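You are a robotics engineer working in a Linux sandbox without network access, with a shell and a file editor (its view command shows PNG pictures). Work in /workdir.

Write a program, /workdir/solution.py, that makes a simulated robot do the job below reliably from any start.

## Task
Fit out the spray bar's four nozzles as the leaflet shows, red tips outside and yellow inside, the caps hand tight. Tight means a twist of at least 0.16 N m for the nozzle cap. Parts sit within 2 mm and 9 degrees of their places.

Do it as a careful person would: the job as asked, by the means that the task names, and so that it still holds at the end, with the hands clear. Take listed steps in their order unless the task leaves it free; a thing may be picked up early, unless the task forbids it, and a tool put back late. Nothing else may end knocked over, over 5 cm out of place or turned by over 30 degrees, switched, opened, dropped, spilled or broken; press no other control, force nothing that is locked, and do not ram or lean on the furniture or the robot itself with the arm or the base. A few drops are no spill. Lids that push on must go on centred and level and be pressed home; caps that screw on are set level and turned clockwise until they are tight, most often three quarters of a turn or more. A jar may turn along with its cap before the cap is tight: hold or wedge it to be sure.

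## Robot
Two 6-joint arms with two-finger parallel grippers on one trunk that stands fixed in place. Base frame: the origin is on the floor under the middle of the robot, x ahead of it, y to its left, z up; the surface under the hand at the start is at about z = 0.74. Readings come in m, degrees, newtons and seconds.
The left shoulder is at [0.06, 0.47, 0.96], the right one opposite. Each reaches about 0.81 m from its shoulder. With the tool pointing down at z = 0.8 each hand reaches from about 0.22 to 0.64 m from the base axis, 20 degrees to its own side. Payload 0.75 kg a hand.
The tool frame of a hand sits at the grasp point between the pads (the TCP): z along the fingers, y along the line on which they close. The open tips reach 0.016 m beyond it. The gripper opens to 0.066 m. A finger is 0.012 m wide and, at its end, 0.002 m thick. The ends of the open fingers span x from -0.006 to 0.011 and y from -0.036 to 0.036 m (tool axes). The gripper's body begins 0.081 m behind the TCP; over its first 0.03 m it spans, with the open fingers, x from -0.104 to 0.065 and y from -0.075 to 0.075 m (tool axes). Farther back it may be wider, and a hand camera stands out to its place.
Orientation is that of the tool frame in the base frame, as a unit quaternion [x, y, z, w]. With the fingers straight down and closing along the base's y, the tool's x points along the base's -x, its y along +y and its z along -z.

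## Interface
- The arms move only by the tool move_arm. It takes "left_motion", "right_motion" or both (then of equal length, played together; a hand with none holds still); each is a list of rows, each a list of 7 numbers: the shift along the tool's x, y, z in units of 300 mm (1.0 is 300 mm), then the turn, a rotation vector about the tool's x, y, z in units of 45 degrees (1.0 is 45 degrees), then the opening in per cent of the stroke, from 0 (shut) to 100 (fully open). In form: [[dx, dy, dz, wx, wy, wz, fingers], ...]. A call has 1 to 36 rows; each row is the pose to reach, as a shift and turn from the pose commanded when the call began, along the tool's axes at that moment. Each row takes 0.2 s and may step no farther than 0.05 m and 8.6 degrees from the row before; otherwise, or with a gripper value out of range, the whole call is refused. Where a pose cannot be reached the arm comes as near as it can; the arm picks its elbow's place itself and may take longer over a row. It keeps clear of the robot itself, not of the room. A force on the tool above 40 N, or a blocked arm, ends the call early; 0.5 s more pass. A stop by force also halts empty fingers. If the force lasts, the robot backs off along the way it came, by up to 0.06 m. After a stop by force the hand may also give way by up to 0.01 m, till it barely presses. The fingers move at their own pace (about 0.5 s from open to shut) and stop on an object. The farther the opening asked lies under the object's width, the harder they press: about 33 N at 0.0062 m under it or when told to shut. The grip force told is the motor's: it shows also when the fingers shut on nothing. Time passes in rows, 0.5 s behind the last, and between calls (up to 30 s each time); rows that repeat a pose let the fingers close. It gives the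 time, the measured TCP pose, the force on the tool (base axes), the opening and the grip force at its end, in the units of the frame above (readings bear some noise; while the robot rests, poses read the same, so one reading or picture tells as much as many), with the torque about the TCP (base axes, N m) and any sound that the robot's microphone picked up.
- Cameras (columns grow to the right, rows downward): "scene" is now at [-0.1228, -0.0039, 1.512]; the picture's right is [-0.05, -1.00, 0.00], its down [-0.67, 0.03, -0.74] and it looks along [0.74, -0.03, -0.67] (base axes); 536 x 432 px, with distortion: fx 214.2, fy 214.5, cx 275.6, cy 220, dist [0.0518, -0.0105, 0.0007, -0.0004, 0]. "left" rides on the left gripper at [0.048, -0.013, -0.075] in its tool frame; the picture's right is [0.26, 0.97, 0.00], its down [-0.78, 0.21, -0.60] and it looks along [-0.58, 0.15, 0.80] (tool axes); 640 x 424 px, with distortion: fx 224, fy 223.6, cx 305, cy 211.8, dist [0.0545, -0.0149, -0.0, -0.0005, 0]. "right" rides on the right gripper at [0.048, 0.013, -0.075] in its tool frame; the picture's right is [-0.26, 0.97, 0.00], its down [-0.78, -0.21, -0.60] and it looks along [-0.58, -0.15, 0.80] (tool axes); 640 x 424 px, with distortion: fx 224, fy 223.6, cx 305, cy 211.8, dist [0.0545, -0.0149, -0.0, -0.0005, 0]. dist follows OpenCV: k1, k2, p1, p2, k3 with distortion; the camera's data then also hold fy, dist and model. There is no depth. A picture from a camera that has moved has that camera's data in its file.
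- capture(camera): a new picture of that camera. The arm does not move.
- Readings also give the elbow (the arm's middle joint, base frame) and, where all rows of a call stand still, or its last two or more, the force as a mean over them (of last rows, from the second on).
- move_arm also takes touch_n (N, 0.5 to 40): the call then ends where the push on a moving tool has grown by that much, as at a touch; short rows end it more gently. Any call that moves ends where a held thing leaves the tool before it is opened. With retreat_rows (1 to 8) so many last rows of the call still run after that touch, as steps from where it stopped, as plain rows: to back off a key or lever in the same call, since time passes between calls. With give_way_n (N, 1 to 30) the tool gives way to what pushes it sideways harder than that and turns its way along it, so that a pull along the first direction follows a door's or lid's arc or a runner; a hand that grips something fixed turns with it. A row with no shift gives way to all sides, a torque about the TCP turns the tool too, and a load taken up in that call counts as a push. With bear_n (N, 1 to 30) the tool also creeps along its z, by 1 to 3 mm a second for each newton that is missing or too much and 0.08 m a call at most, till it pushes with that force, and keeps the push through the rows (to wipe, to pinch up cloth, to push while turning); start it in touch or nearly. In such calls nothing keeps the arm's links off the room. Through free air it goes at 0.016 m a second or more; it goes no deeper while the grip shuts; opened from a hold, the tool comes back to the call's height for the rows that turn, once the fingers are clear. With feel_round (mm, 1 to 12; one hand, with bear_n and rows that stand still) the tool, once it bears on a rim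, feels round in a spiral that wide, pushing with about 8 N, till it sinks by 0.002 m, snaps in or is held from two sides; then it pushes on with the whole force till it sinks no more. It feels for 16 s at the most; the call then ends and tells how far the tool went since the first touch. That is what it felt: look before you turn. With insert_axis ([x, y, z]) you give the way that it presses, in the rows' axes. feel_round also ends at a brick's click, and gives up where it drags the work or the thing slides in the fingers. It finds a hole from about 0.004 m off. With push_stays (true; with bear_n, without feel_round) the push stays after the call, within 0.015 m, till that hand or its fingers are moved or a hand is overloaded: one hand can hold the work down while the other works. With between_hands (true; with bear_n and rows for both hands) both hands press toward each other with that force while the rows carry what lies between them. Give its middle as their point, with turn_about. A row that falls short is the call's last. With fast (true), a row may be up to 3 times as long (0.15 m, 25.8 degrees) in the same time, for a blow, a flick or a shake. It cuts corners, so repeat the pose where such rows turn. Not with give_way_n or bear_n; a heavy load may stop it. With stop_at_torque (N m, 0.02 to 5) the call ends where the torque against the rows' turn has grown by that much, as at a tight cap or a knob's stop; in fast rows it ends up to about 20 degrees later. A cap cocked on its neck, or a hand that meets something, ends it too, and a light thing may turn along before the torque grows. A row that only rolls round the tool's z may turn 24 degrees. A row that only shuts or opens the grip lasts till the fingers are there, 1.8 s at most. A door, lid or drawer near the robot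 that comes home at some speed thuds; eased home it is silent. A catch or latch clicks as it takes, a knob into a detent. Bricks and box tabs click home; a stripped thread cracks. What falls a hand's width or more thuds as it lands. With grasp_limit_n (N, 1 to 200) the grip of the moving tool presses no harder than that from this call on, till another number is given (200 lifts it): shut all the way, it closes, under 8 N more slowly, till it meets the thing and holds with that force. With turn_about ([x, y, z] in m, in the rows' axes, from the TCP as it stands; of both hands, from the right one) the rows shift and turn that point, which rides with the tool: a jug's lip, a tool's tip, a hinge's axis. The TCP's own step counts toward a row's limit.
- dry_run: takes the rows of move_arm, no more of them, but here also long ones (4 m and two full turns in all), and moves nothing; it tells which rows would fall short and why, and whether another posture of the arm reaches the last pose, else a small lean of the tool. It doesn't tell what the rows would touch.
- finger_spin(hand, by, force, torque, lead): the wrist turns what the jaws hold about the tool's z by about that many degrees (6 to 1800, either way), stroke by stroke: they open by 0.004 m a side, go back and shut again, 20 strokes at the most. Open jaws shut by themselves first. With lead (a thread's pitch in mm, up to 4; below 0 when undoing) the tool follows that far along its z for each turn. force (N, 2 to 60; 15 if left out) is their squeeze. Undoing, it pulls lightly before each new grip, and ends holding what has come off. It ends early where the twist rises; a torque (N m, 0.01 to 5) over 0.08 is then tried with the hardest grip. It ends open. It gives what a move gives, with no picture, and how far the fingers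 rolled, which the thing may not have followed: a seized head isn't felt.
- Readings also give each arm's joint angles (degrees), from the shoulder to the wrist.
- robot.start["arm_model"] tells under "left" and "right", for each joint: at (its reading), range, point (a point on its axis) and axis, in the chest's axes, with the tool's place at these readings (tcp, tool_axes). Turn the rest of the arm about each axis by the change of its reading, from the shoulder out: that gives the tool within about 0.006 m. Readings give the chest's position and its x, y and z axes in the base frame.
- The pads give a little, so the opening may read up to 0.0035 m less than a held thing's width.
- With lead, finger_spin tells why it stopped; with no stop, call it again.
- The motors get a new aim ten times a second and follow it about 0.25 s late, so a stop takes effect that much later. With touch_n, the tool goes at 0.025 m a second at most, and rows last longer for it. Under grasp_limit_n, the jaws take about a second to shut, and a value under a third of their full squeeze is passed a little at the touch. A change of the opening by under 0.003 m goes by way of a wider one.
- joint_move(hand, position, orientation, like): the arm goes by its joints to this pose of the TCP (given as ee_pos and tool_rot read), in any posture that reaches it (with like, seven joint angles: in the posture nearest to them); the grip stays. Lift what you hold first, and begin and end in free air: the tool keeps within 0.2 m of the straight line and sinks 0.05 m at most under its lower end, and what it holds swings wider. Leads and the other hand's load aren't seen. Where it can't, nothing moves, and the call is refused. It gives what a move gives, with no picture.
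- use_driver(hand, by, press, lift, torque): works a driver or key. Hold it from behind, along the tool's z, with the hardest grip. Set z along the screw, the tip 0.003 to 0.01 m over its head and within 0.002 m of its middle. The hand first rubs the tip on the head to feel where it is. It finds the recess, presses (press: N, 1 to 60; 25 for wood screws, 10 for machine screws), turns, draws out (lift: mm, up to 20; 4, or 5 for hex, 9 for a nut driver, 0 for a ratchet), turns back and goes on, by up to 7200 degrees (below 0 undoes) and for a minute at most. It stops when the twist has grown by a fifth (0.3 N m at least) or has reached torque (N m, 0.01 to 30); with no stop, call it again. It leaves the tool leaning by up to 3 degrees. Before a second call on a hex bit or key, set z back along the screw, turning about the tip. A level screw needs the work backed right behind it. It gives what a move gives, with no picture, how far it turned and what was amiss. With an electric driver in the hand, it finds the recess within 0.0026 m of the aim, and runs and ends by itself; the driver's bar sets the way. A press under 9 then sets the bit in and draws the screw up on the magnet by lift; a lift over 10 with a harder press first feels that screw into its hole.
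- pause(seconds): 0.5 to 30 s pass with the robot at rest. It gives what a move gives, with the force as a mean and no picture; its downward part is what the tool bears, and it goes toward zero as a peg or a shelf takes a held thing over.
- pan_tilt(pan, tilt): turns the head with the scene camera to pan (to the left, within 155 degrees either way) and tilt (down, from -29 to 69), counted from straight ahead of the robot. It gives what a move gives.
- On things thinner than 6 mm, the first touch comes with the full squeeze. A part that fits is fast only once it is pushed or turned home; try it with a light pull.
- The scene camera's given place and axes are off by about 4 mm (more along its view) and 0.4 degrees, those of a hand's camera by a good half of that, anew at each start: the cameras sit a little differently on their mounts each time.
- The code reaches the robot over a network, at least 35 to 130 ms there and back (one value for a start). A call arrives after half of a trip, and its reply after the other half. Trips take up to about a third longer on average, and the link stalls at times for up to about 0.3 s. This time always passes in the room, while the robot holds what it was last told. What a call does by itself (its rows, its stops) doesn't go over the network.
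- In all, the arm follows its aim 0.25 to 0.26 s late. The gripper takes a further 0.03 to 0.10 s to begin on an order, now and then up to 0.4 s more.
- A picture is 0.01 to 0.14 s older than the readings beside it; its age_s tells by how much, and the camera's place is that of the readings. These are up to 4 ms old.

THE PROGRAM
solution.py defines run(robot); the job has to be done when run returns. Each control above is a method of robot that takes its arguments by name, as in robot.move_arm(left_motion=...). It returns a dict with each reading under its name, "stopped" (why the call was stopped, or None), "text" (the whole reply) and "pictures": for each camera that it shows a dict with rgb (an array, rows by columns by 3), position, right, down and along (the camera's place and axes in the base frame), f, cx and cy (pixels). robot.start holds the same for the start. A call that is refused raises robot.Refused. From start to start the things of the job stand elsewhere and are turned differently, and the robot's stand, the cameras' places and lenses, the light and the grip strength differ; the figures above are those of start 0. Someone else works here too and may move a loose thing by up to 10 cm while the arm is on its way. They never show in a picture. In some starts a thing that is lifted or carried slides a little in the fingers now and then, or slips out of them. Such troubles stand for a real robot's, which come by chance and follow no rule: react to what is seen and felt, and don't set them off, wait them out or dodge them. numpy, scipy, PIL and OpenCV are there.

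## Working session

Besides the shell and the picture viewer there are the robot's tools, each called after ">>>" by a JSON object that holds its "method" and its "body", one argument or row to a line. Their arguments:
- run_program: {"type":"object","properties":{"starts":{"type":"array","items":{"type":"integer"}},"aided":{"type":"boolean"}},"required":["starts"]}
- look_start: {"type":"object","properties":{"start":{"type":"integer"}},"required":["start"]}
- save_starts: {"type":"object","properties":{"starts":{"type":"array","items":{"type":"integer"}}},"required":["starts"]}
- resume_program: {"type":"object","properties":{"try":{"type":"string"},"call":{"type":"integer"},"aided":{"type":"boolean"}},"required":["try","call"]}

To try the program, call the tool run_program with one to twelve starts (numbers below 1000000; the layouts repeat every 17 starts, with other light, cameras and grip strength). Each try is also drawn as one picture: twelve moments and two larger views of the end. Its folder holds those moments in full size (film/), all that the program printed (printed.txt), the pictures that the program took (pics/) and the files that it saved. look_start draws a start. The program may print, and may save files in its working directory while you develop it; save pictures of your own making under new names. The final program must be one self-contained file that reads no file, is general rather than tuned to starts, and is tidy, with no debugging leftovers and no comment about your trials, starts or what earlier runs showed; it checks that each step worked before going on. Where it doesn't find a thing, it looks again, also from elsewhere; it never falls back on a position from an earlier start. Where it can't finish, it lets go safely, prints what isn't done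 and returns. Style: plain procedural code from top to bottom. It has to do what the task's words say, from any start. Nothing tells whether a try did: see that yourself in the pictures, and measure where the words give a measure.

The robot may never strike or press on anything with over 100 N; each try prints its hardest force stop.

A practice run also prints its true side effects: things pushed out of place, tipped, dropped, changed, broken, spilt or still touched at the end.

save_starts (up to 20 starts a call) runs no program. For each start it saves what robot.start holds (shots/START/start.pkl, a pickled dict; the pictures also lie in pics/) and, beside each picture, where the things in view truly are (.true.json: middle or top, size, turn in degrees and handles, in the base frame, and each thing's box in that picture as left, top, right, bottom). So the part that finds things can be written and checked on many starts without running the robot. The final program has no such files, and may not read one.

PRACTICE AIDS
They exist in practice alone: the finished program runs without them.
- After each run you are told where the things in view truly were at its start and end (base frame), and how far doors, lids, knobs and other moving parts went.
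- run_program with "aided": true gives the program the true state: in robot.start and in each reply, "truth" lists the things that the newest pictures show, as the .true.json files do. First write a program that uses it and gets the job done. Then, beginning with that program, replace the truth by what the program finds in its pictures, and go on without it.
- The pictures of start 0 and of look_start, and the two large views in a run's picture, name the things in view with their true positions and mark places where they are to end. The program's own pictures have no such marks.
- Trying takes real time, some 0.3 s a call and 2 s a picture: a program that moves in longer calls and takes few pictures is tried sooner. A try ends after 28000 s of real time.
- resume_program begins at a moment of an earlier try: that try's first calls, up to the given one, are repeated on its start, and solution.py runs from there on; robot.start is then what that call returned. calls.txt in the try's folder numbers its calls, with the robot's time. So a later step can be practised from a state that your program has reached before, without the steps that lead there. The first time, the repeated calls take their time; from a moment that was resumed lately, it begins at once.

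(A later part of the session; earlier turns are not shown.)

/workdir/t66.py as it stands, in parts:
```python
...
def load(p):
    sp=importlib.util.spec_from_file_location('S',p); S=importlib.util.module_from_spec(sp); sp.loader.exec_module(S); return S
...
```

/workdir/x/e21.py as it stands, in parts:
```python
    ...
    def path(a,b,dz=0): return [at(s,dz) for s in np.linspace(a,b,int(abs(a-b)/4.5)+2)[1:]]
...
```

```bash
cd /workdir && sed -n '/^def survey/,/^def on_board/p' solution.py; sed -n '/^def colour_map/,/^def hand_pieces/p' solution.py; ls t*.py | tr '\n' ' '; grep -l "find_parts" t*.py | tr '\n' ' '; python3 - <<'E'
import glob,json,os,cv2,numpy as np
P=np.array([.451,-.428,.748]); out=[]
for f in sorted(glob.glob('runs/060_start5106/pics/*right.json'),key=lambda f:int(os.path.basename(f).split('_')[0])):
    c=json.load(open(f)); r=P-c['position']; z=r@c['along']
    if z<=0 or np.linalg.norm(r)>0.36: continue
    x,y=r@c['right']/z,r@c['down']/z; k=1+c['dist'][0]*(x*x+y*y)+c['dist'][1]*(x*x+y*y)**2
    u,v=c['cx']+c['f']*x*k,c['cy']+c['f']*y*k
    if 10<u<630 and 10<v<414:
        im=cv2.resize(cv2.getRectSubPix(cv2.imread(f[:-4]+'png'),(64,64),(u,v)),(128,128),interpolation=cv2.INTER_CUBIC); cv2.putText(im,os.path.basename(f)[:-11],(2,12),0,0.4,(255,0,0),1); out.append(im)
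out=out[:48]; out+=[out[0]*0]*(-len(out)%12)
cv2.imwrite('v/b.png',np.vstack([np.hstack(out[i:i+12]) for i in range(0,len(out),12)]))
E
```

```text
def survey(world, arm):
    """Pictures of this arm's side of the table from many postures, other ones each time."""
    views, side = [], SIDE[arm["hand"]]
    aside, veer = ((40, 30), (0, 0), (-45, 15), (25, -15), (-25, -30))[world["surveys"] % 5]
    for x, height, swing, across in ((-185, 125, 40, (-110, 10, 130, 250, 370)),
                                     (-60, 150, 180, (420, 300, 180)),
                                     (40, 125, -35, (420, 290, 160, 40)),
                                     (-70, 125, -30, (-100, 20, 170))):
        for y in across:
            point = np.array([world["board"][0, 3] + x, side * (y + aside), TABLE_TOP + height])
            reach = (point - arm["points"][1]) * (1, 1, 0)
            point += unit(reach) * max(0.0, 260 - length(reach))
            grip = viewpoint(arm, point, bearing(arm, point) + side * (swing + veer))
            if grip is not None:
                travel(world, arm, grip, STROKE)
                views.append(look(world, arm))
    park(world, arm)
    return views


# ---------------------------------------------------------------- finding the parts

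CELL = 1.5
LEAST_SCORE, SURE_SCORE = 0.3, 0.55  # a score is the share of a part's outline that shows

# What marks a part in a map from above: the map's height over the ground, a mix of its colours,
# the size of the spot, the radius at which the spot has ended, and its least strength.
CUES = [
    (("red tip",), 6, (1, -1.3, 0.3), 2.5, 13, 0.15),
    (("blue tip",), 6, (-0.5, -0.5, 1), 2.5, 13, 0.15),
    (("yellow tip", "core"), 6, (0.3, 0.7, -1), 2.5, 13, 0.1),
    (("cap",), 6, (0.3, -1.3, 1), 6, 23, 0.015),
    (("strainer",), 24, (-0.33, -0.33, -0.33), 1, 5.5, 0.15),
    (("strainer",), 6, (0.53, -0.53, 1), 2.5, 16, 0.12),
    (("strainer",), 6, (1, -1, 0), 2.5, 16, 0.035),
]


def on_board(world, points):
def colour_map(views, grid):
    """The mean logarithmic colour that the pictures show at these points, and how many do."""
    total, weights, counts = 0.0, 1e-6, 0
    for view in views:
        pixels, rays = pixels_of(view, grid), grid - view["camera"][:3, 3]
        distance = np.linalg.norm(rays, axis=-1)
        seen = is_free(view, pixels) & (rays[..., 2] < -0.6 * distance)
        weight = (seen * (200 / distance) ** 3)[..., None]
        total = total + weight * np.log(15.0 + sample(view["smooth"], pixels))
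        weights, counts = weights + weight, counts + seen
    return (total / weights).astype(np.float32), counts


def spots(values, size, radius, least):
    """The cells that stand out from nearly all of a ring around them, strongest first."""
    cells = np.stack(np.indices(values.shape)[::-1], axis=-1)
    fine = cv2.GaussianBlur(values, (0, 0), min(size, 2) / CELL)
    around = np.sort([sample(fine, cells + offset) for offset in circle(radius / CELL, 12)], axis=0)
    strength = cv2.GaussianBlur(values, (0, 0), size / CELL) - around[-3]
    strength = cv2.GaussianBlur(strength, (0, 0), 0.5 * size / CELL)
    peaks = np.argwhere((strength == cv2.dilate(strength, np.ones((13, 13)))) & (strength > least))
    return sorted(map(tuple, peaks), key=lambda peak: -strength[peak])


def resting_poses(kind, point, tilts):
    """Ways in which a part may stand, lean or lie on this point."""
    turns = [turn(Z, side) @ turn(Y, tilt) @ turn(Z, 30 * (side >= 180))
             for tilt in tilts for side in (range(0, 360, 30) if tilt % 180 else (0, 20, 40))]
    return [pose(point + depth_below(kind, axes) * Z, axes) for axes in turns]


def nearest_views(views, point, count):
    seeing = [view for view in views if is_free(view, pixels_of(view, point))]
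    return sorted(seeing, key=lambda view: length(view["camera"][:3, 3] - point))[:count]


def make_part(kind, place, score):
    if kind == "core" and place[2, 2] < 0:  # a core is the same either way up
        place = place @ pose(axes=turn(X, 180))
    return {"kind": kind, "place": place, "score": score, "inspected": False, "floor": 0.0}


def identify(world, views, kinds, point):
    """The part of one of these kinds that best explains what the pictures show on this point.

    Unless it may lean on the board's edge, a part most likely stands level. A core's outline
    fits a yellow tip better than the other way round, so the tip is given a lead.
    """
    fits, level_favour = [], 0.01 if -3 < beyond_board(world, point) < 20 else 0.12
    for kind in kinds:
        for tilts, play, favour in (((0, 180), 0.0, level_favour), ((40, 90, 140), 0.2, 0)):
            ends = (-8, 0, 8) if play and kind == "strainer" else (0,)
            guesses = [guess @ pose(end * Z) for guess in resting_poses(kind, point, tilts)
                       for end in ends if not end or abs(guess[2, 2]) < 0.1]
            spread = [3, 3, 2 if play else 0.15, play, play, 0.2]
            place, score = best_fit(views, PARTS[kind], guesses, spread, (6, 4, 3, 2),
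                                    board_screen(world))
            score -= 0.04 * max(0.0, abs(gap_under(world, kind, place)) - 1.5)
            part = make_part(kind, place, score)
            lead = favour + 0.1 * (kind == "yellow tip") - 0.04 * (tilt_of(part["place"]) > 160)
            fits.append((score + lead, part))
    return max(fits, key=lambda fit: fit[0])[1]


def best_score_at(parts, point):
    return max((part["score"] for part in parts
                if length((part["place"][:3, 3] - point)[:2]) < RADII[part["kind"]] + 4), default=0)


def find_parts(world, views):
    """The loose parts that the pictures show."""
    cells = np.stack(np.mgrid[-205:170:CELL, -600:560:CELL], axis=-1)
    grid = apply(world["board"], np.dstack([cells, np.zeros(cells.shape[:2])]))
    grid[..., 2] = ground(world, grid, 1.0)
    maps = {height: colour_map(views, grid + height * Z) for height in (6, 24)}
    covered = cv2.erode(np.uint8(maps[6][1] >= 2), np.ones((11, 11))) > 0
    for middle, halves in BAR_FOOTPRINT:
        covered &= (np.abs(cells - BAR_ON_BOARD[:2, 3] - middle) > halves).any(axis=-1)
    for holder in HOLDERS:
        covered &= np.linalg.norm(cells - holder[:2, 3], axis=-1) > 11
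    parts = []
    for kinds, height, mix, size, edge, least in CUES:
        for cell in spots(maps[height][0] @ np.float32(mix), size, edge, least):
            if covered[cell] and best_score_at(parts, grid[cell]) < SURE_SCORE:
                parts.append(identify(world, nearest_views(views, grid[cell] + 6 * Z, 6), kinds,
                                      grid[cell]))
    return [part for part in parts
            if part["score"] >= max(LEAST_SCORE + 0.07, best_score_at(parts, part["place"][:3, 3]))]


def take_stock(world):
    """Look the table over with both hands: calibrate the arms, find the board and the parts."""
    world["surveys"] += 1
    make_way(world, None)
    world["board"], views = find_board(world), []
    for arm in world["arms"].values():
        own = survey(world, arm)
        calibrate_fingers(arm, own)
        views += own
    calibrate_arms(world, views)
    for view in views:
        place_camera(world, view)
    world["parts"] = find_parts(world, views)


def views_around(world, arm, point, heading):
    """Close, slanting pictures of a point from the sides that the arm can reach."""
    views = []
    for side in heading + np.arange(0, 360, 90):
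        for lean in (-15, 0, 15, 30):
            axes = hand_axes(side, lean)
            line_of_sight = axes @ unit(np.array([-0.3, 0.0, 1.0]))
            eye = point + line_of_sight * (point[2] - CLEAR_HEIGHT - 80) / -line_of_sight[2]
            grip = pose(eye - axes @ arm["camera"][:3, 3], axes)
            grip[2, 3] = max(grip[2, 3], CLEAR_HEIGHT)
            if ease(arm, solve_joints(arm, grip)) > 4 and headroom(world, arm, grip, STROKE) > 0:
                travel(world, arm, grip, STROKE)
                views.append(sight(world, arm))
                break
    return views


def inspect(world, arm, part):
    """Find from close by how a part stands or lies."""
    centre = part["place"][:3, 3]
    make_way(world, arm)
    views = views_around(world, arm, centre, azimuth(part["place"][:3, 2]) + 20)
    if len(views) > 1:
        spot = np.r_[centre[:2], ground(world, centre)]
        part.update(identify(world, views, [part["kind"]], spot))
    part["inspected"] = True


# ---------------------------------------------------------------- planning grasps

# Over a part's middle: where the fingers end if it stands, and where they pinch it if it lies.
GRIP_END = by_kind(strainer=8.0, core=0.8, tip=0.0, cap=-1.0)
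PINCH = by_kind(strainer=10.0, core=1.5, tip=1.5, cap=3.0)
SLANT = by_kind(strainer=0, core=-8, tip=-8, cap=0)  # as it enters a neck
STEADY = 4.5  # the ease that work at a neck needs: a straighter elbow wanders in small moves
TOPPLE = by_kind(strainer=15, core=37, tip=31, cap=40)  # from a lesser tilt it rights itself
LEAN_RANGE = (-45, 40)


def hand_pieces(width):
t1.py t10.py t11.py t12.py t13.py t14.py t15.py t16.py t17.py t18.py t19.py t2.py t20.py t21.py t22.py t23.py t24.py t25.py t26.py t27.py t28.py t29.py t3.py t30.py t31.py t32.py t33.py t34.py t35.py t36.py t37.py t38.py t39.py t4.py t40.py t41.py t42.py t43.py t44.py t45.py t46.py t47.py t48.py t49.py t5.py t50.py t51.py t52.py t53.py t54.py t55.py t56.py t57.py t58.py t59.py t6.py t60.py t61.py t62.py t63.py t64.py t65.py t66.py t7.py t8.py t9.py tips.py t13.py t33.py t4.py 
```

View /workdir/v/b.png

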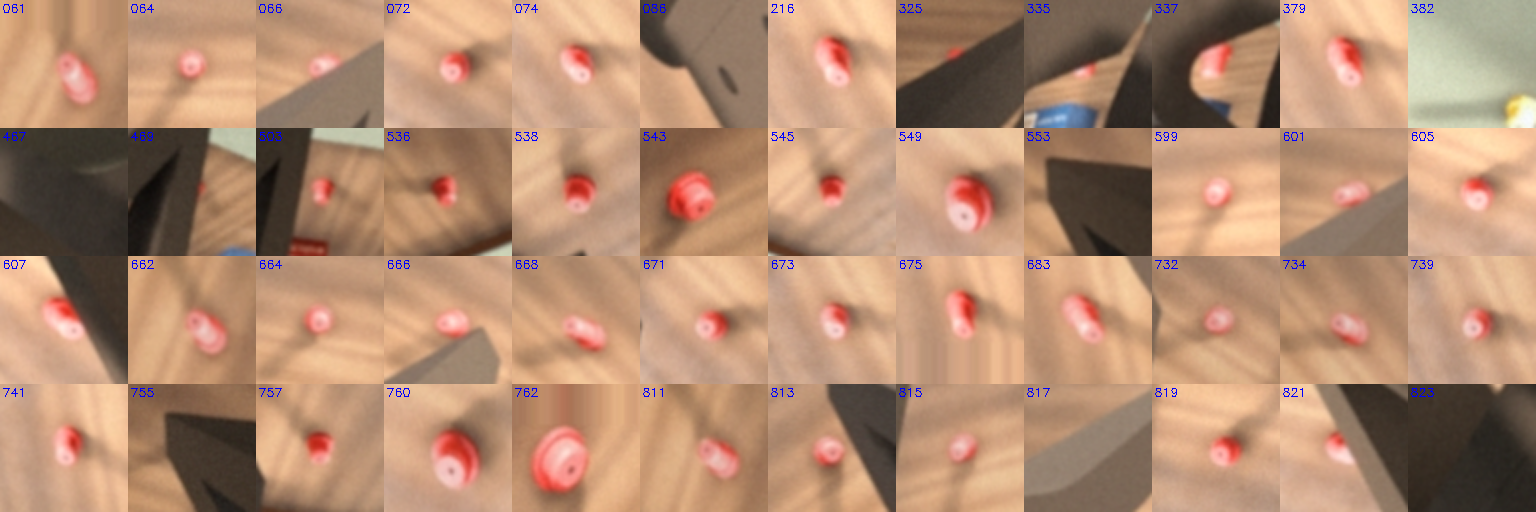

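```bash
cd /workdir && cmp solution.py old/solution_059.py && echo same && cat t58.py && ls -d */ | head -50 && wc -l solution.py
```

```text
same
# last overhead check picture of each neck at each stage, per try
import sys,glob,json,re,cv2,numpy as np,os
POS={0:(530,111),1:(530,-40),2:(580,10),3:(580,11),4:(530,60),5:(580,11),6:(530,-40),7:(580,11),8:(530,-41),9:(580,10),10:(530,60),11:(580,59),12:(480,10),13:(580,11),14:(530,-40),15:(530,-40),16:(580,-40)}
for a in sys.argv[2:]:
    k,x,y=map(int,a.split(',')); POS[k]=(x,y)
rows=[]
for d in sorted(glob.glob(f'runs/{sys.argv[1]}_*')):
    s=int(d.split('start')[1]); x,y=POS[s%17]
    js=sorted(glob.glob(d+'/pics/*.json'),key=lambda f:int(os.path.basename(f).split('_')[0]))
    js=[f for f in js if 'scene' not in f]; C=[json.load(open(f)) for f in js]
    seq=[]
    for f,c,n in zip(js,C,C[1:]):
        step=np.subtract(n['position'],c['position'])
        if not(0.055<np.linalg.norm(step)<0.085 and abs(step[2])<0.012 and np.dot(c['along'],n['along'])>0.995): continue
        P=np.array([[x,y+dy,808] for dy in (135,45,-45,-135)])/1000
        aim=np.array(c['position'])-step/np.linalg.norm(step)*0.01
        k=np.linalg.norm((P-aim)[:,:2],axis=1).argmin(); r=P[k]-c['position']
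        if np.linalg.norm(r[:2])>0.05: continue
        if seq and seq[-1][0]==k: seq.pop()
        seq.append((k,f,c,r))
    print(s,"".join(str(k) for k,*_ in seq))
    row=[]
    for k,f,c,r in seq[:16]:
        z=r@c['along']; u,v=c['cx']+c['f']*(r@c['right'])/z,c['cy']+c['f']*(r@c['down'])/z
        im=cv2.resize(cv2.getRectSubPix(cv2.imread(f[:-5]+'.png'),(76,76),(u,v)),(96,96),interpolation=cv2.INTER_CUBIC)
        cv2.putText(im,f"{s} {os.path.basename(f).split('_')[0]}",(2,10),0,0.33,(0,255,255),1); row.append(im)
    rows.append(np.hstack(row+[row[0]*0]*(16-len(row))))
cv2.imwrite('v/a.png',np.vstack(rows))
ds/
old/
pics/
runs/
shots/
src/
src_049/
start0/
v/
x/
1736 solution.py
```

```bash
cd /workdir && timeout 120 python3 t58.py 060; ls -la v/a.png
```

```text
5101 0123012301230123
5106 01230123012
5112 0123012301230123
5114 0123012301230123
5115 012301232301230123
-rw-r--r-- 1 agent agent 1147624 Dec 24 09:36 v/a.png
```

View /workdir/v/a.png

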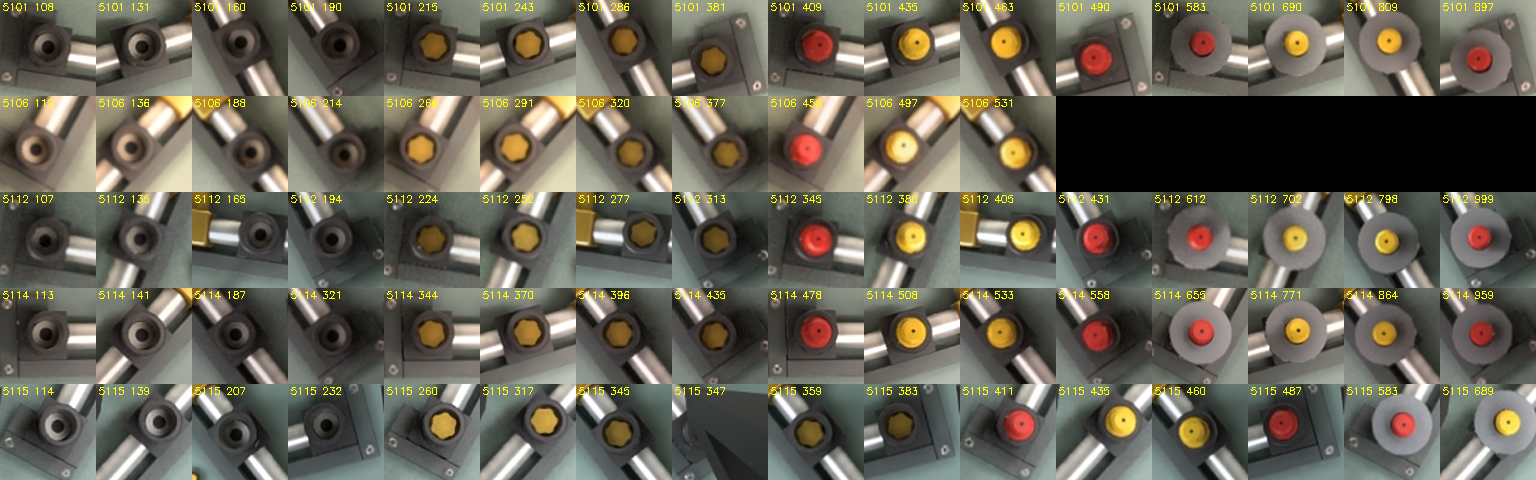

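```bash
cd /workdir && for d in runs/060_*; do echo "== $d"; cat $d/printed.txt | tail -25; done
```

```text
== runs/060_start5101
Trouble at nozzle 4: a core is not where it was.
All four nozzles are fitted out, and their caps are tight.
== runs/060_start5106
Trouble at nozzle 4: no loose red tip was found.
Trouble at nozzle 4: no loose red tip was found.
Trouble at nozzle 4: no loose red tip was found.
Trouble at nozzle 4: no loose red tip was found.
Trouble at nozzle 4: no loose red tip was found.
Trouble at nozzle 4: no loose red tip was found.
Trouble at nozzle 4: no loose red tip was found.
Trouble at nozzle 4: no loose red tip was found.
Not done: the red tip of nozzle 4 from the left.
Not done: the cap of nozzle 1 from the left.
Not done: the cap of nozzle 2 from the left.
Not done: the cap of nozzle 3 from the left.
Not done: the cap of nozzle 4 from the left.
== runs/060_start5112
Trouble at nozzle 1: a cap is not where it was.
Trouble at nozzle 4: the robot reports: stopped in row 14 (right hand): the held thing left the tool; the commanded pose is now the measured one.
All four nozzles are fitted out, and their caps are tight.
== runs/060_start5114
Trouble at nozzle 4: a strainer is not where it was.
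All four nozzles are fitted out, and their caps are tight.
== runs/060_start5115
All four nozzles are fitted out, and their caps are tight.
```

```bash
cd /workdir && grep -n "CUES\|LEAST_SCORE\|^def " solution.py | head -150; cat t33.py | head -40; cat build.sh
```

```text
30:def unit(v):
34:def length(v):
38:def angle_between(a, b):
42:def azimuth(v):
46:def wrapped(degrees):
50:def rotation(vector):
54:def rotation_vector(matrix):
58:def turn(axis, degrees):
62:def pose(position=(0, 0, 0), axes=None):
70:def inverse(frame):
74:def apply(frame, points):
78:def shifted(frame, shift):
82:def squared_up(matrix):
89:def forward(arm, q):
102:def refine_joints(arm, tool, q):
116:def camera_pose(picture):
121:def tool_pose(reply, hand):
126:def make_arm(start, hand):
147:def grip_pose(arm, q=None):
153:def true_camera(arm, q):
157:def hand_axes(heading, lean):
162:def bearing(arm, point):
166:def solve_joints(arm, grip):
182:def ease(arm, q):
209:def circle(radius, count=24):
214:def prism(corners, low, high, tone, place=np.eye(4), spacing=2.0):
233:def cylinder(radius, low, high, tone, place=np.eye(4)):
237:def box(x0, x1, y0, y1, low, high, tone, spacing=3.0):
241:def ring(radius, height, tone, place=np.eye(4), count=24):
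251:def line(start, end, outward, tone):
258:def shape(*pieces):
270:def entry_along(solid, eye, rays):
280:def outline(model, eye):
360:def by_kind(strainer, core, tip, cap):
364:def on_finger(points, width, side):
368:def finger_edges(width):
380:def project(lens, points):
393:def pixels_of(view, points):
397:def sample(image, pixels):
402:def is_free(view, pixels):
410:def strongest(change, colour, steps, favour):
421:def match_edges(view, model, place, reach, screens=()):
460:def twist_rows(match, centre):
465:def robust_step(rows, offsets, clear, state, spread, tolerance):
476:def agreement(match, tolerance=1.0):
480:def joined(matches):
484:def fit_pose(views, model, place, spread, reaches, screens=()):
505:def share_seen(match):
510:def best_fit(views, model, guesses, spread, reaches, screens=()):
525:def take_readings(world, reply):
533:def between(start, end, shift_step, turn_step):
541:def send(world, arm, aims, opening, **options):
566:def set_fingers(world, arm, opening, **options):
570:def lag(arm, q):
578:def drive(world, arm, path, opening=None, sinking=False, **options):
590:def steering(arm, point):
600:def nudge(world, arm, point, shifts):
608:def straight_path(arm, start, end, pace):
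614:def glide(world, arm, grip, opening=None, pace=15.0):
618:def lift_off(world, arm):
622:def kept_clear(world, arm, q):
634:def raised(grip):
638:def reset_aim(world, arm):
651:def travel(world, arm, grip, opening=None):
670:def settle(world, arm, goal, point=np.zeros(3), tolerance=1.0):
684:def park(world, arm):
691:def make_way(world, arm):
699:def make_view(picture):
707:def mask_fingers(arm, view, margin=5):
716:def look(world, arm):
725:def find_board(world):
747:def calibrate_fingers(arm, views):
762:def arm_rows(arm, q, match):
770:def calibrate_arms(world, views):
804:def place_camera(world, view):
818:def sight(world, arm):
826:def viewpoint(arm, point, preferred, lean=30.0):
837:def survey(world, arm):
860:LEAST_SCORE, SURE_SCORE = 0.3, 0.55  # a score is the share of a part's outline that shows
864:CUES = [
875:def on_board(world, points):
879:def beyond_board(world, points):
883:def ground(world, points, margin=0.0):
888:def board_screen(world):
892:def depth_below(kind, axes):
897:def gap_under(world, kind, place):
904:def half_height(kind):
908:def tilt_of(place):
912:def colour_map(views, grid):
925:def spots(values, size, radius, least):
936:def resting_poses(kind, point, tilts):
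943:def nearest_views(views, point, count):
948:def make_part(kind, place, score):
954:def identify(world, views, kinds, point):
976:def best_score_at(parts, point):
981:def find_parts(world, views):
993:    for kinds, height, mix, size, edge, least in CUES:
999:            if part["score"] >= max(LEAST_SCORE + 0.07, best_score_at(parts, part["place"][:3, 3]))]
1002:def take_stock(world):
1017:def views_around(world, arm, point, heading):
1034:def inspect(world, arm, part):
1056:def hand_pieces(width):
1060:def headroom(world, arm, grip, width):
1074:def obstacles(world, point, but=None):
1083:def clearance(grip, width, points):
1092:def reach_ease(arm, grip):
1097:def merit(world, arm, grip, width, points):
1105:def is_level(part):
1109:def lowest_corner(grip):
1113:def grasp_on(part, grasp):
1129:def lean_to_stand(part, heading, lean):
1135:def open_width(kind):
1139:def plan_grasp(world, arm, part, leans, shifts=(0,)):
1159:def neck_top(world, index):
1163:def neck_heading(world, arm, index, lean):
1171:def fitting_leans(world, arm, kind, index):
1178:def free_spots(world, wanted):
1189:def plan_release(world, arm, kind, held, wanted, taker=None, leans=()):
1222:def refit_part(world, view, part):
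1233:    if score < LEAST_SCORE:
1237:def in_hand(arm, view):
1254:def come_again(world, arm, grip):
1260:def pick(world, arm, part, grasp):
1291:def set_down(world, arm, wanted, taker=None, leans=()):
1308:def neck_in(world, view, index):
1317:def hide_load(arm, view, held):
1325:def hover(world, arm, index):
1354:def lower_in(world, arm, kind, top, foot):
1379:def insert(world, arm, index):
1399:def nearest_arm(world, point):
1403:def press_level(world, part, index):
1419:def shows_brass(view, neck):
1426:def judge_seat(views, neck, kind):
1450:def views_of_neck(world, index):
1462:def bar_tilt(world, views, suspicion):
1480:def screw_pose(centre, heading, lean):
1484:def heading_of(arm):
1488:def plan_strokes(arm, centre):
1499:def reach_around(world, index, shift=0.0):
1513:def grip_cap(world, arm, centre, middle, swing, lean, squeeze):
1532:def screw_on(world, index):
1546:def tighten(world, index):
1565:def right_bar(world, index, way):
1582:def likelihood(world, part):
1590:def choose_part(world, kind, count):
1593:             if part["kind"] == kind and part["score"] > LEAST_SCORE]
1601:def best_grasp(world, part, leans, shifts=(0,)):
1609:def restand(world, part, index):
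1623:def bring_part(world, kind, index, count):
1643:def check_neck(world, kind, index):
from dev import *
import dev
from multiprocessing import Pool
def ev(spec):
    key,which=spec.split(':'); f=f'/tmp/sv_{key}_{which}.pkl'
    if not os.path.exists(f):
        w,V,T=survey_of(key,int(which)); [v.pop('rgb') for v in V]; pickle.dump((w,V,T),open(f,'wb'))
    world,views,T=pickle.load(open(f,'rb')); t0=time.time(); P=find_parts(world,views); out=[]; good=[]
    for t in T:
        c=np.array(t['centre'])*1000
        if c[2]>775: continue
        k=next(k for k in PARTS if k in t['name']); m=[p for p in P if length((p['place'][:3,3]-c)[:2])<11]
        P=[p for p in P if not any(p is q for q in m)]; tt=min(t['tilt'],180-t['tilt']) if k=='core' else t['tilt']
        if len(m)==1 and m[0]['kind']==k and tt<5 and tilt_of(m[0]['place'])<12 and m[0]['score']>.55: good.append(m[0]['score'])
        else: out.append('%s t%d -> %s'%(k[:3],tt,' '.join('%s %.2f t%d'%(p['kind'][:3],p['score'],tilt_of(p['place'])) for p in m) or 'MISSED %s'%c))
    return '%s %ds ok %d min %.2f | %s | false %s'%(spec[-4:],time.time()-t0,len(good),min(good),'; '.join(out),' '.join('%s %.2f b%d'%(p['kind'][:3],p['score'],beyond_board(world,p['place'][:3,3])) for p in P))
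for r in Pool(2).imap(ev,[s if '_' in s else '031_start'+s for s in sys.argv[1:]]): print(r,flush=True)
#!/bin/bash
# build.sh [experiment.py | final]
cd /workdir
if [ "$1" = final ]; then cat src/*.py | grep -v '#dev$' > solution.py; else cat src/*.py $1 > solution.py; fi
python3 -m py_compile solution.py && rm -rf __pycache__
```

```bash
cd /workdir && sed 's/seq\[:16\]/seq[-16:]/; s#v/a.png#v/c.png#' t58.py > t58b.py && python3 t58b.py 060 >/dev/null && python3 -c "
import cv2; im=cv2.imread('v/c.png'); cv2.imwrite('v/c.png', im[-96:])" && sed -n 855,1055p solution.py && cat dev.py | head -70
```

```text
# ---------------------------------------------------------------- finding the parts

CELL = 1.5
LEAST_SCORE, SURE_SCORE = 0.3, 0.55  # a score is the share of a part's outline that shows

# What marks a part in a map from above: the map's height over the ground, a mix of its colours,
# the size of the spot, the radius at which the spot has ended, and its least strength.
CUES = [
    (("red tip",), 6, (1, -1.3, 0.3), 2.5, 13, 0.15),
    (("blue tip",), 6, (-0.5, -0.5, 1), 2.5, 13, 0.15),
    (("yellow tip", "core"), 6, (0.3, 0.7, -1), 2.5, 13, 0.1),
    (("cap",), 6, (0.3, -1.3, 1), 6, 23, 0.015),
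    (("strainer",), 24, (-0.33, -0.33, -0.33), 1, 5.5, 0.15),
    (("strainer",), 6, (0.53, -0.53, 1), 2.5, 16, 0.12),
    (("strainer",), 6, (1, -1, 0), 2.5, 16, 0.035),
]


def on_board(world, points):
    return apply(inverse(world["board"]), points)


def beyond_board(world, points):
    return (np.abs(on_board(world, points)[..., :2]) - BOARD_HALF).max(axis=-1)


def ground(world, points, margin=0.0):
    """The height of the board or the table under these points."""
    return TABLE_TOP + BOARD_THICK * (beyond_board(world, points) < margin)


def board_screen(world):
    return [(BOARD["solids"][0], world["board"])]


def depth_below(kind, axes):
    """How far a part that is turned like this reaches down from its middle."""
    return -(PARTS[kind]["rows"][:, 0] @ axes[2]).min()


def gap_under(world, kind, place):
    """How far a part in this pose keeps from the table and the board."""
    points = apply(place, PARTS[kind]["rows"][:, 0])
    heights = points[:, 2] - TABLE_TOP
    return np.minimum(heights, np.maximum(heights - BOARD_THICK, beyond_board(world, points))).min()


def half_height(kind):
    return depth_below(kind, np.eye(3))


def tilt_of(place):
    return angle_between(place[:3, 2], Z)


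def colour_map(views, grid):
    """The mean logarithmic colour that the pictures show at these points, and how many do."""
    total, weights, counts = 0.0, 1e-6, 0
    for view in views:
        pixels, rays = pixels_of(view, grid), grid - view["camera"][:3, 3]
        distance = np.linalg.norm(rays, axis=-1)
        seen = is_free(view, pixels) & (rays[..., 2] < -0.6 * distance)
        weight = (seen * (200 / distance) ** 3)[..., None]
        total = total + weight * np.log(15.0 + sample(view["smooth"], pixels))
        weights, counts = weights + weight, counts + seen
    return (total / weights).astype(np.float32), counts


def spots(values, size, radius, least):
    """The cells that stand out from nearly all of a ring around them, strongest first."""
    cells = np.stack(np.indices(values.shape)[::-1], axis=-1)
    fine = cv2.GaussianBlur(values, (0, 0), min(size, 2) / CELL)
    around = np.sort([sample(fine, cells + offset) for offset in circle(radius / CELL, 12)], axis=0)
    strength = cv2.GaussianBlur(values, (0, 0), size / CELL) - around[-3]
    strength = cv2.GaussianBlur(strength, (0, 0), 0.5 * size / CELL)
    peaks = np.argwhere((strength == cv2.dilate(strength, np.ones((13, 13)))) & (strength > least))
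    return sorted(map(tuple, peaks), key=lambda peak: -strength[peak])


def resting_poses(kind, point, tilts):
    """Ways in which a part may stand, lean or lie on this point."""
    turns = [turn(Z, side) @ turn(Y, tilt) @ turn(Z, 30 * (side >= 180))
             for tilt in tilts for side in (range(0, 360, 30) if tilt % 180 else (0, 20, 40))]
    return [pose(point + depth_below(kind, axes) * Z, axes) for axes in turns]


def nearest_views(views, point, count):
    seeing = [view for view in views if is_free(view, pixels_of(view, point))]
    return sorted(seeing, key=lambda view: length(view["camera"][:3, 3] - point))[:count]


def make_part(kind, place, score):
    if kind == "core" and place[2, 2] < 0:  # a core is the same either way up
        place = place @ pose(axes=turn(X, 180))
    return {"kind": kind, "place": place, "score": score, "inspected": False, "floor": 0.0}


def identify(world, views, kinds, point):
    """The part of one of these kinds that best explains what the pictures show on this point.

    Unless it may lean on the board's edge, a part most likely stands level. A core's outline
    fits a yellow tip better than the other way round, so the tip is given a lead.
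    """
    fits, level_favour = [], 0.01 if -3 < beyond_board(world, point) < 20 else 0.12
    for kind in kinds:
        for tilts, play, favour in (((0, 180), 0.0, level_favour), ((40, 90, 140), 0.2, 0)):
            ends = (-8, 0, 8) if play and kind == "strainer" else (0,)
            guesses = [guess @ pose(end * Z) for guess in resting_poses(kind, point, tilts)
                       for end in ends if not end or abs(guess[2, 2]) < 0.1]
            spread = [3, 3, 2 if play else 0.15, play, play, 0.2]
            place, score = best_fit(views, PARTS[kind], guesses, spread, (6, 4, 3, 2),
                                    board_screen(world))
            score -= 0.04 * max(0.0, abs(gap_under(world, kind, place)) - 1.5)
            part = make_part(kind, place, score)
            lead = favour + 0.1 * (kind == "yellow tip") - 0.04 * (tilt_of(part["place"]) > 160)
            fits.append((score + lead, part))
    return max(fits, key=lambda fit: fit[0])[1]


def best_score_at(parts, point):
    return max((part["score"] for part in parts
                if length((part["place"][:3, 3] - point)[:2]) < RADII[part["kind"]] + 4), default=0)


def find_parts(world, views):
    """The loose parts that the pictures show."""
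    cells = np.stack(np.mgrid[-205:170:CELL, -600:560:CELL], axis=-1)
    grid = apply(world["board"], np.dstack([cells, np.zeros(cells.shape[:2])]))
    grid[..., 2] = ground(world, grid, 1.0)
    maps = {height: colour_map(views, grid + height * Z) for height in (6, 24)}
    covered = cv2.erode(np.uint8(maps[6][1] >= 2), np.ones((11, 11))) > 0
    for middle, halves in BAR_FOOTPRINT:
        covered &= (np.abs(cells - BAR_ON_BOARD[:2, 3] - middle) > halves).any(axis=-1)
    for holder in HOLDERS:
        covered &= np.linalg.norm(cells - holder[:2, 3], axis=-1) > 11
    parts = []
    for kinds, height, mix, size, edge, least in CUES:
        for cell in spots(maps[height][0] @ np.float32(mix), size, edge, least):
            if covered[cell] and best_score_at(parts, grid[cell]) < SURE_SCORE:
                parts.append(identify(world, nearest_views(views, grid[cell] + 6 * Z, 6), kinds,
                                      grid[cell]))
    return [part for part in parts
            if part["score"] >= max(LEAST_SCORE + 0.07, best_score_at(parts, part["place"][:3, 3]))]


def take_stock(world):
    """Look the table over with both hands: calibrate the arms, find the board and the parts."""
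    world["surveys"] += 1
    make_way(world, None)
    world["board"], views = find_board(world), []
    for arm in world["arms"].values():
        own = survey(world, arm)
        calibrate_fingers(arm, own)
        views += own
    calibrate_arms(world, views)
    for view in views:
        place_camera(world, view)
    world["parts"] = find_parts(world, views)


def views_around(world, arm, point, heading):
    """Close, slanting pictures of a point from the sides that the arm can reach."""
    views = []
    for side in heading + np.arange(0, 360, 90):
        for lean in (-15, 0, 15, 30):
            axes = hand_axes(side, lean)
            line_of_sight = axes @ unit(np.array([-0.3, 0.0, 1.0]))
            eye = point + line_of_sight * (point[2] - CLEAR_HEIGHT - 80) / -line_of_sight[2]
            grip = pose(eye - axes @ arm["camera"][:3, 3], axes)
            grip[2, 3] = max(grip[2, 3], CLEAR_HEIGHT)
            if ease(arm, solve_joints(arm, grip)) > 4 and headroom(world, arm, grip, STROKE) > 0:
                travel(world, arm, grip, STROKE)
                views.append(sight(world, arm))
                break
    return views


def inspect(world, arm, part):
    """Find from close by how a part stands or lies."""
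    centre = part["place"][:3, 3]
    make_way(world, arm)
    views = views_around(world, arm, centre, azimuth(part["place"][:3, 2]) + 20)
    if len(views) > 1:
        spot = np.r_[centre[:2], ground(world, centre)]
        part.update(identify(world, views, [part["kind"]], spot))
    part["inspected"] = True


# ---------------------------------------------------------------- planning grasps

# Over a part's middle: where the fingers end if it stands, and where they pinch it if it lies.
GRIP_END = by_kind(strainer=8.0, core=0.8, tip=0.0, cap=-1.0)
PINCH = by_kind(strainer=10.0, core=1.5, tip=1.5, cap=3.0)
SLANT = by_kind(strainer=0, core=-8, tip=-8, cap=0)  # as it enters a neck
STEADY = 4.5  # the ease that work at a neck needs: a straighter elbow wanders in small moves
TOPPLE = by_kind(strainer=15, core=37, tip=31, cap=40)  # from a lesser tilt it rights itself
LEAN_RANGE = (-45, 40)


import os
os.environ['OMP_NUM_THREADS']='1'; os.environ['OPENBLAS_NUM_THREADS']='1'
import glob,pickle,sys,time,json
for _f in sorted(glob.glob('/workdir/src/*.py')): exec(compile(open(_f).read(),_f,'exec'))
np.set_printoptions(precision=2,suppress=True,linewidth=170)
def draw(view,matches,scale=2,crop=None,gain=1.3):
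    im=np.clip(view['rgb'][:,:,::-1]*gain,0,255).astype(np.uint8); x0=y0=0
    if crop is not None:
        x0,y0,w,h=[int(v) for v in crop]; im=cv2.getRectSubPix(im,(w,h),(x0+(w-1)/2,y0+(h-1)/2))
    im=cv2.resize(im,None,fx=scale,fy=scale,interpolation=cv2.INTER_CUBIC)
    for m in matches:
        if not len(m['points']): continue
        for p,a in zip(pixels_of(view,m['points']),agreement(m)):
            cv2.circle(im,(int((p[0]-x0+.5)*scale),int((p[1]-y0+.5)*scale)),1,(0,255,0) if a>0.4 else (255,0,255),-1)
    return im
def tile(ims,cols,out='v/a.png'):
    h=max(i.shape[0] for i in ims); w=max(i.shape[1] for i in ims); M=np.zeros(((len(ims)+cols-1)//cols*h,cols*w,3),np.uint8)
    for k,i in enumerate(ims): M[k//cols*h:k//cols*h+i.shape[0],k%cols*w:k%cols*w+i.shape[1]]=i
    cv2.imwrite('/workdir/'+out,M)
def lens_of(p): return np.r_[p['f'],p['fy'],p['cx'],p['cy'],p['dist']]
def read_log(run):
    L=[]
    with open(run+'/log.pkl','rb') as f:
        while True:
            try: L.append(pickle.load(f))
            except Exception: break
    return L
def run_dir(key):
    return sorted(glob.glob(f'/workdir/runs/*{key}'))[-1] if not os.path.isdir(key) else key
def load_views(run,world=None,only=None):
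    L=[e for e in read_log(run) if e['kind']=='look']
    files=sorted([f for f in glob.glob(run+'/pics/*.png') if not f.endswith('scene.png') and not os.path.basename(f).startswith('000_')],key=lambda f:int(os.path.basename(f).split('_')[0]))[-len(L):]
    V=[]
    for e,f in zip(L,files):
        if only is not None and e['n'] not in only: continue
        v=dict(e['view']); v['file']=f; v['rgb']=cv2.imread(f)[:,:,::-1].copy(); v['smooth']=cv2.GaussianBlur(v['rgb'],(0,0),.7); v['free']=np.zeros((424,640),np.uint8)
        if world is not None:
            a=world['arms'][v['hand']]; v['camera']=true_camera(a,v['q']); mask_fingers(a,v); place_camera(world,v)
        V.append(v)
    return V
def truths(s):
    th={}
    for d in glob.glob('/workdir/shots/*'):
        if int(d.split('/')[-1])%17!=s%17: continue
        for c in ['scene','left','right']:
            for t in json.load(open(f'{d}/pics/000_{c}.true.json'))['things']: th[(t['name'],tuple(np.round(t['centre'],2)))]=t
    return list(th.values())
def closeup(v,c,half=25,step=.3,matches=()):
    e=v['camera'][:3,3]; d=unit(c-e); a=unit(np.cross(d,Z+.01*X)); b=np.cross(d,a)
    g=np.mgrid[-half:half:step,-half:half:step]; G=c+g[0][...,None]*b+g[1][...,None]*a
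    im=cv2.remap(cv2.imread(v['file']),pixels_of(v,G).astype(np.float32),None,cv2.INTER_CUBIC)
    for m in matches:
        for p,ok in zip(m['points'],agreement(m)):
            p=e+(p-e)*((c-e)@d)/((p-e)@d)-c
            cv2.circle(im,(int((p@a+half)/step),int((p@b+half)/step)),1,(0,255,0) if ok>.4 else (255,0,255),-1)
    return im

def sub(f,*pairs):
    s=open(f).read()
    for a,b in pairs:
        assert s.count(a)==1,(f,a,s.count(a)); s=s.replace(a,b)
    open(f,'w').write(s)
def survey_of(key,which):
    """world and views of the which-th survey of a run (groups of looks between scene captures)"""
    run=run_dir(key); pics=sorted([os.path.basename(f) for f in glob.glob(run+'/pics/*.png') if not os.path.basename(f).startswith('000_')],key=lambda f:int(f.split('_')[0]))
    n=0; starts=[]
    for p in pics:
        if p.endswith('scene.png'): starts.append(n)
        else: n+=1
    L=[e for e in read_log(run) if e['kind']=='look']; a=starts[which]; b=a; hands=[]
```

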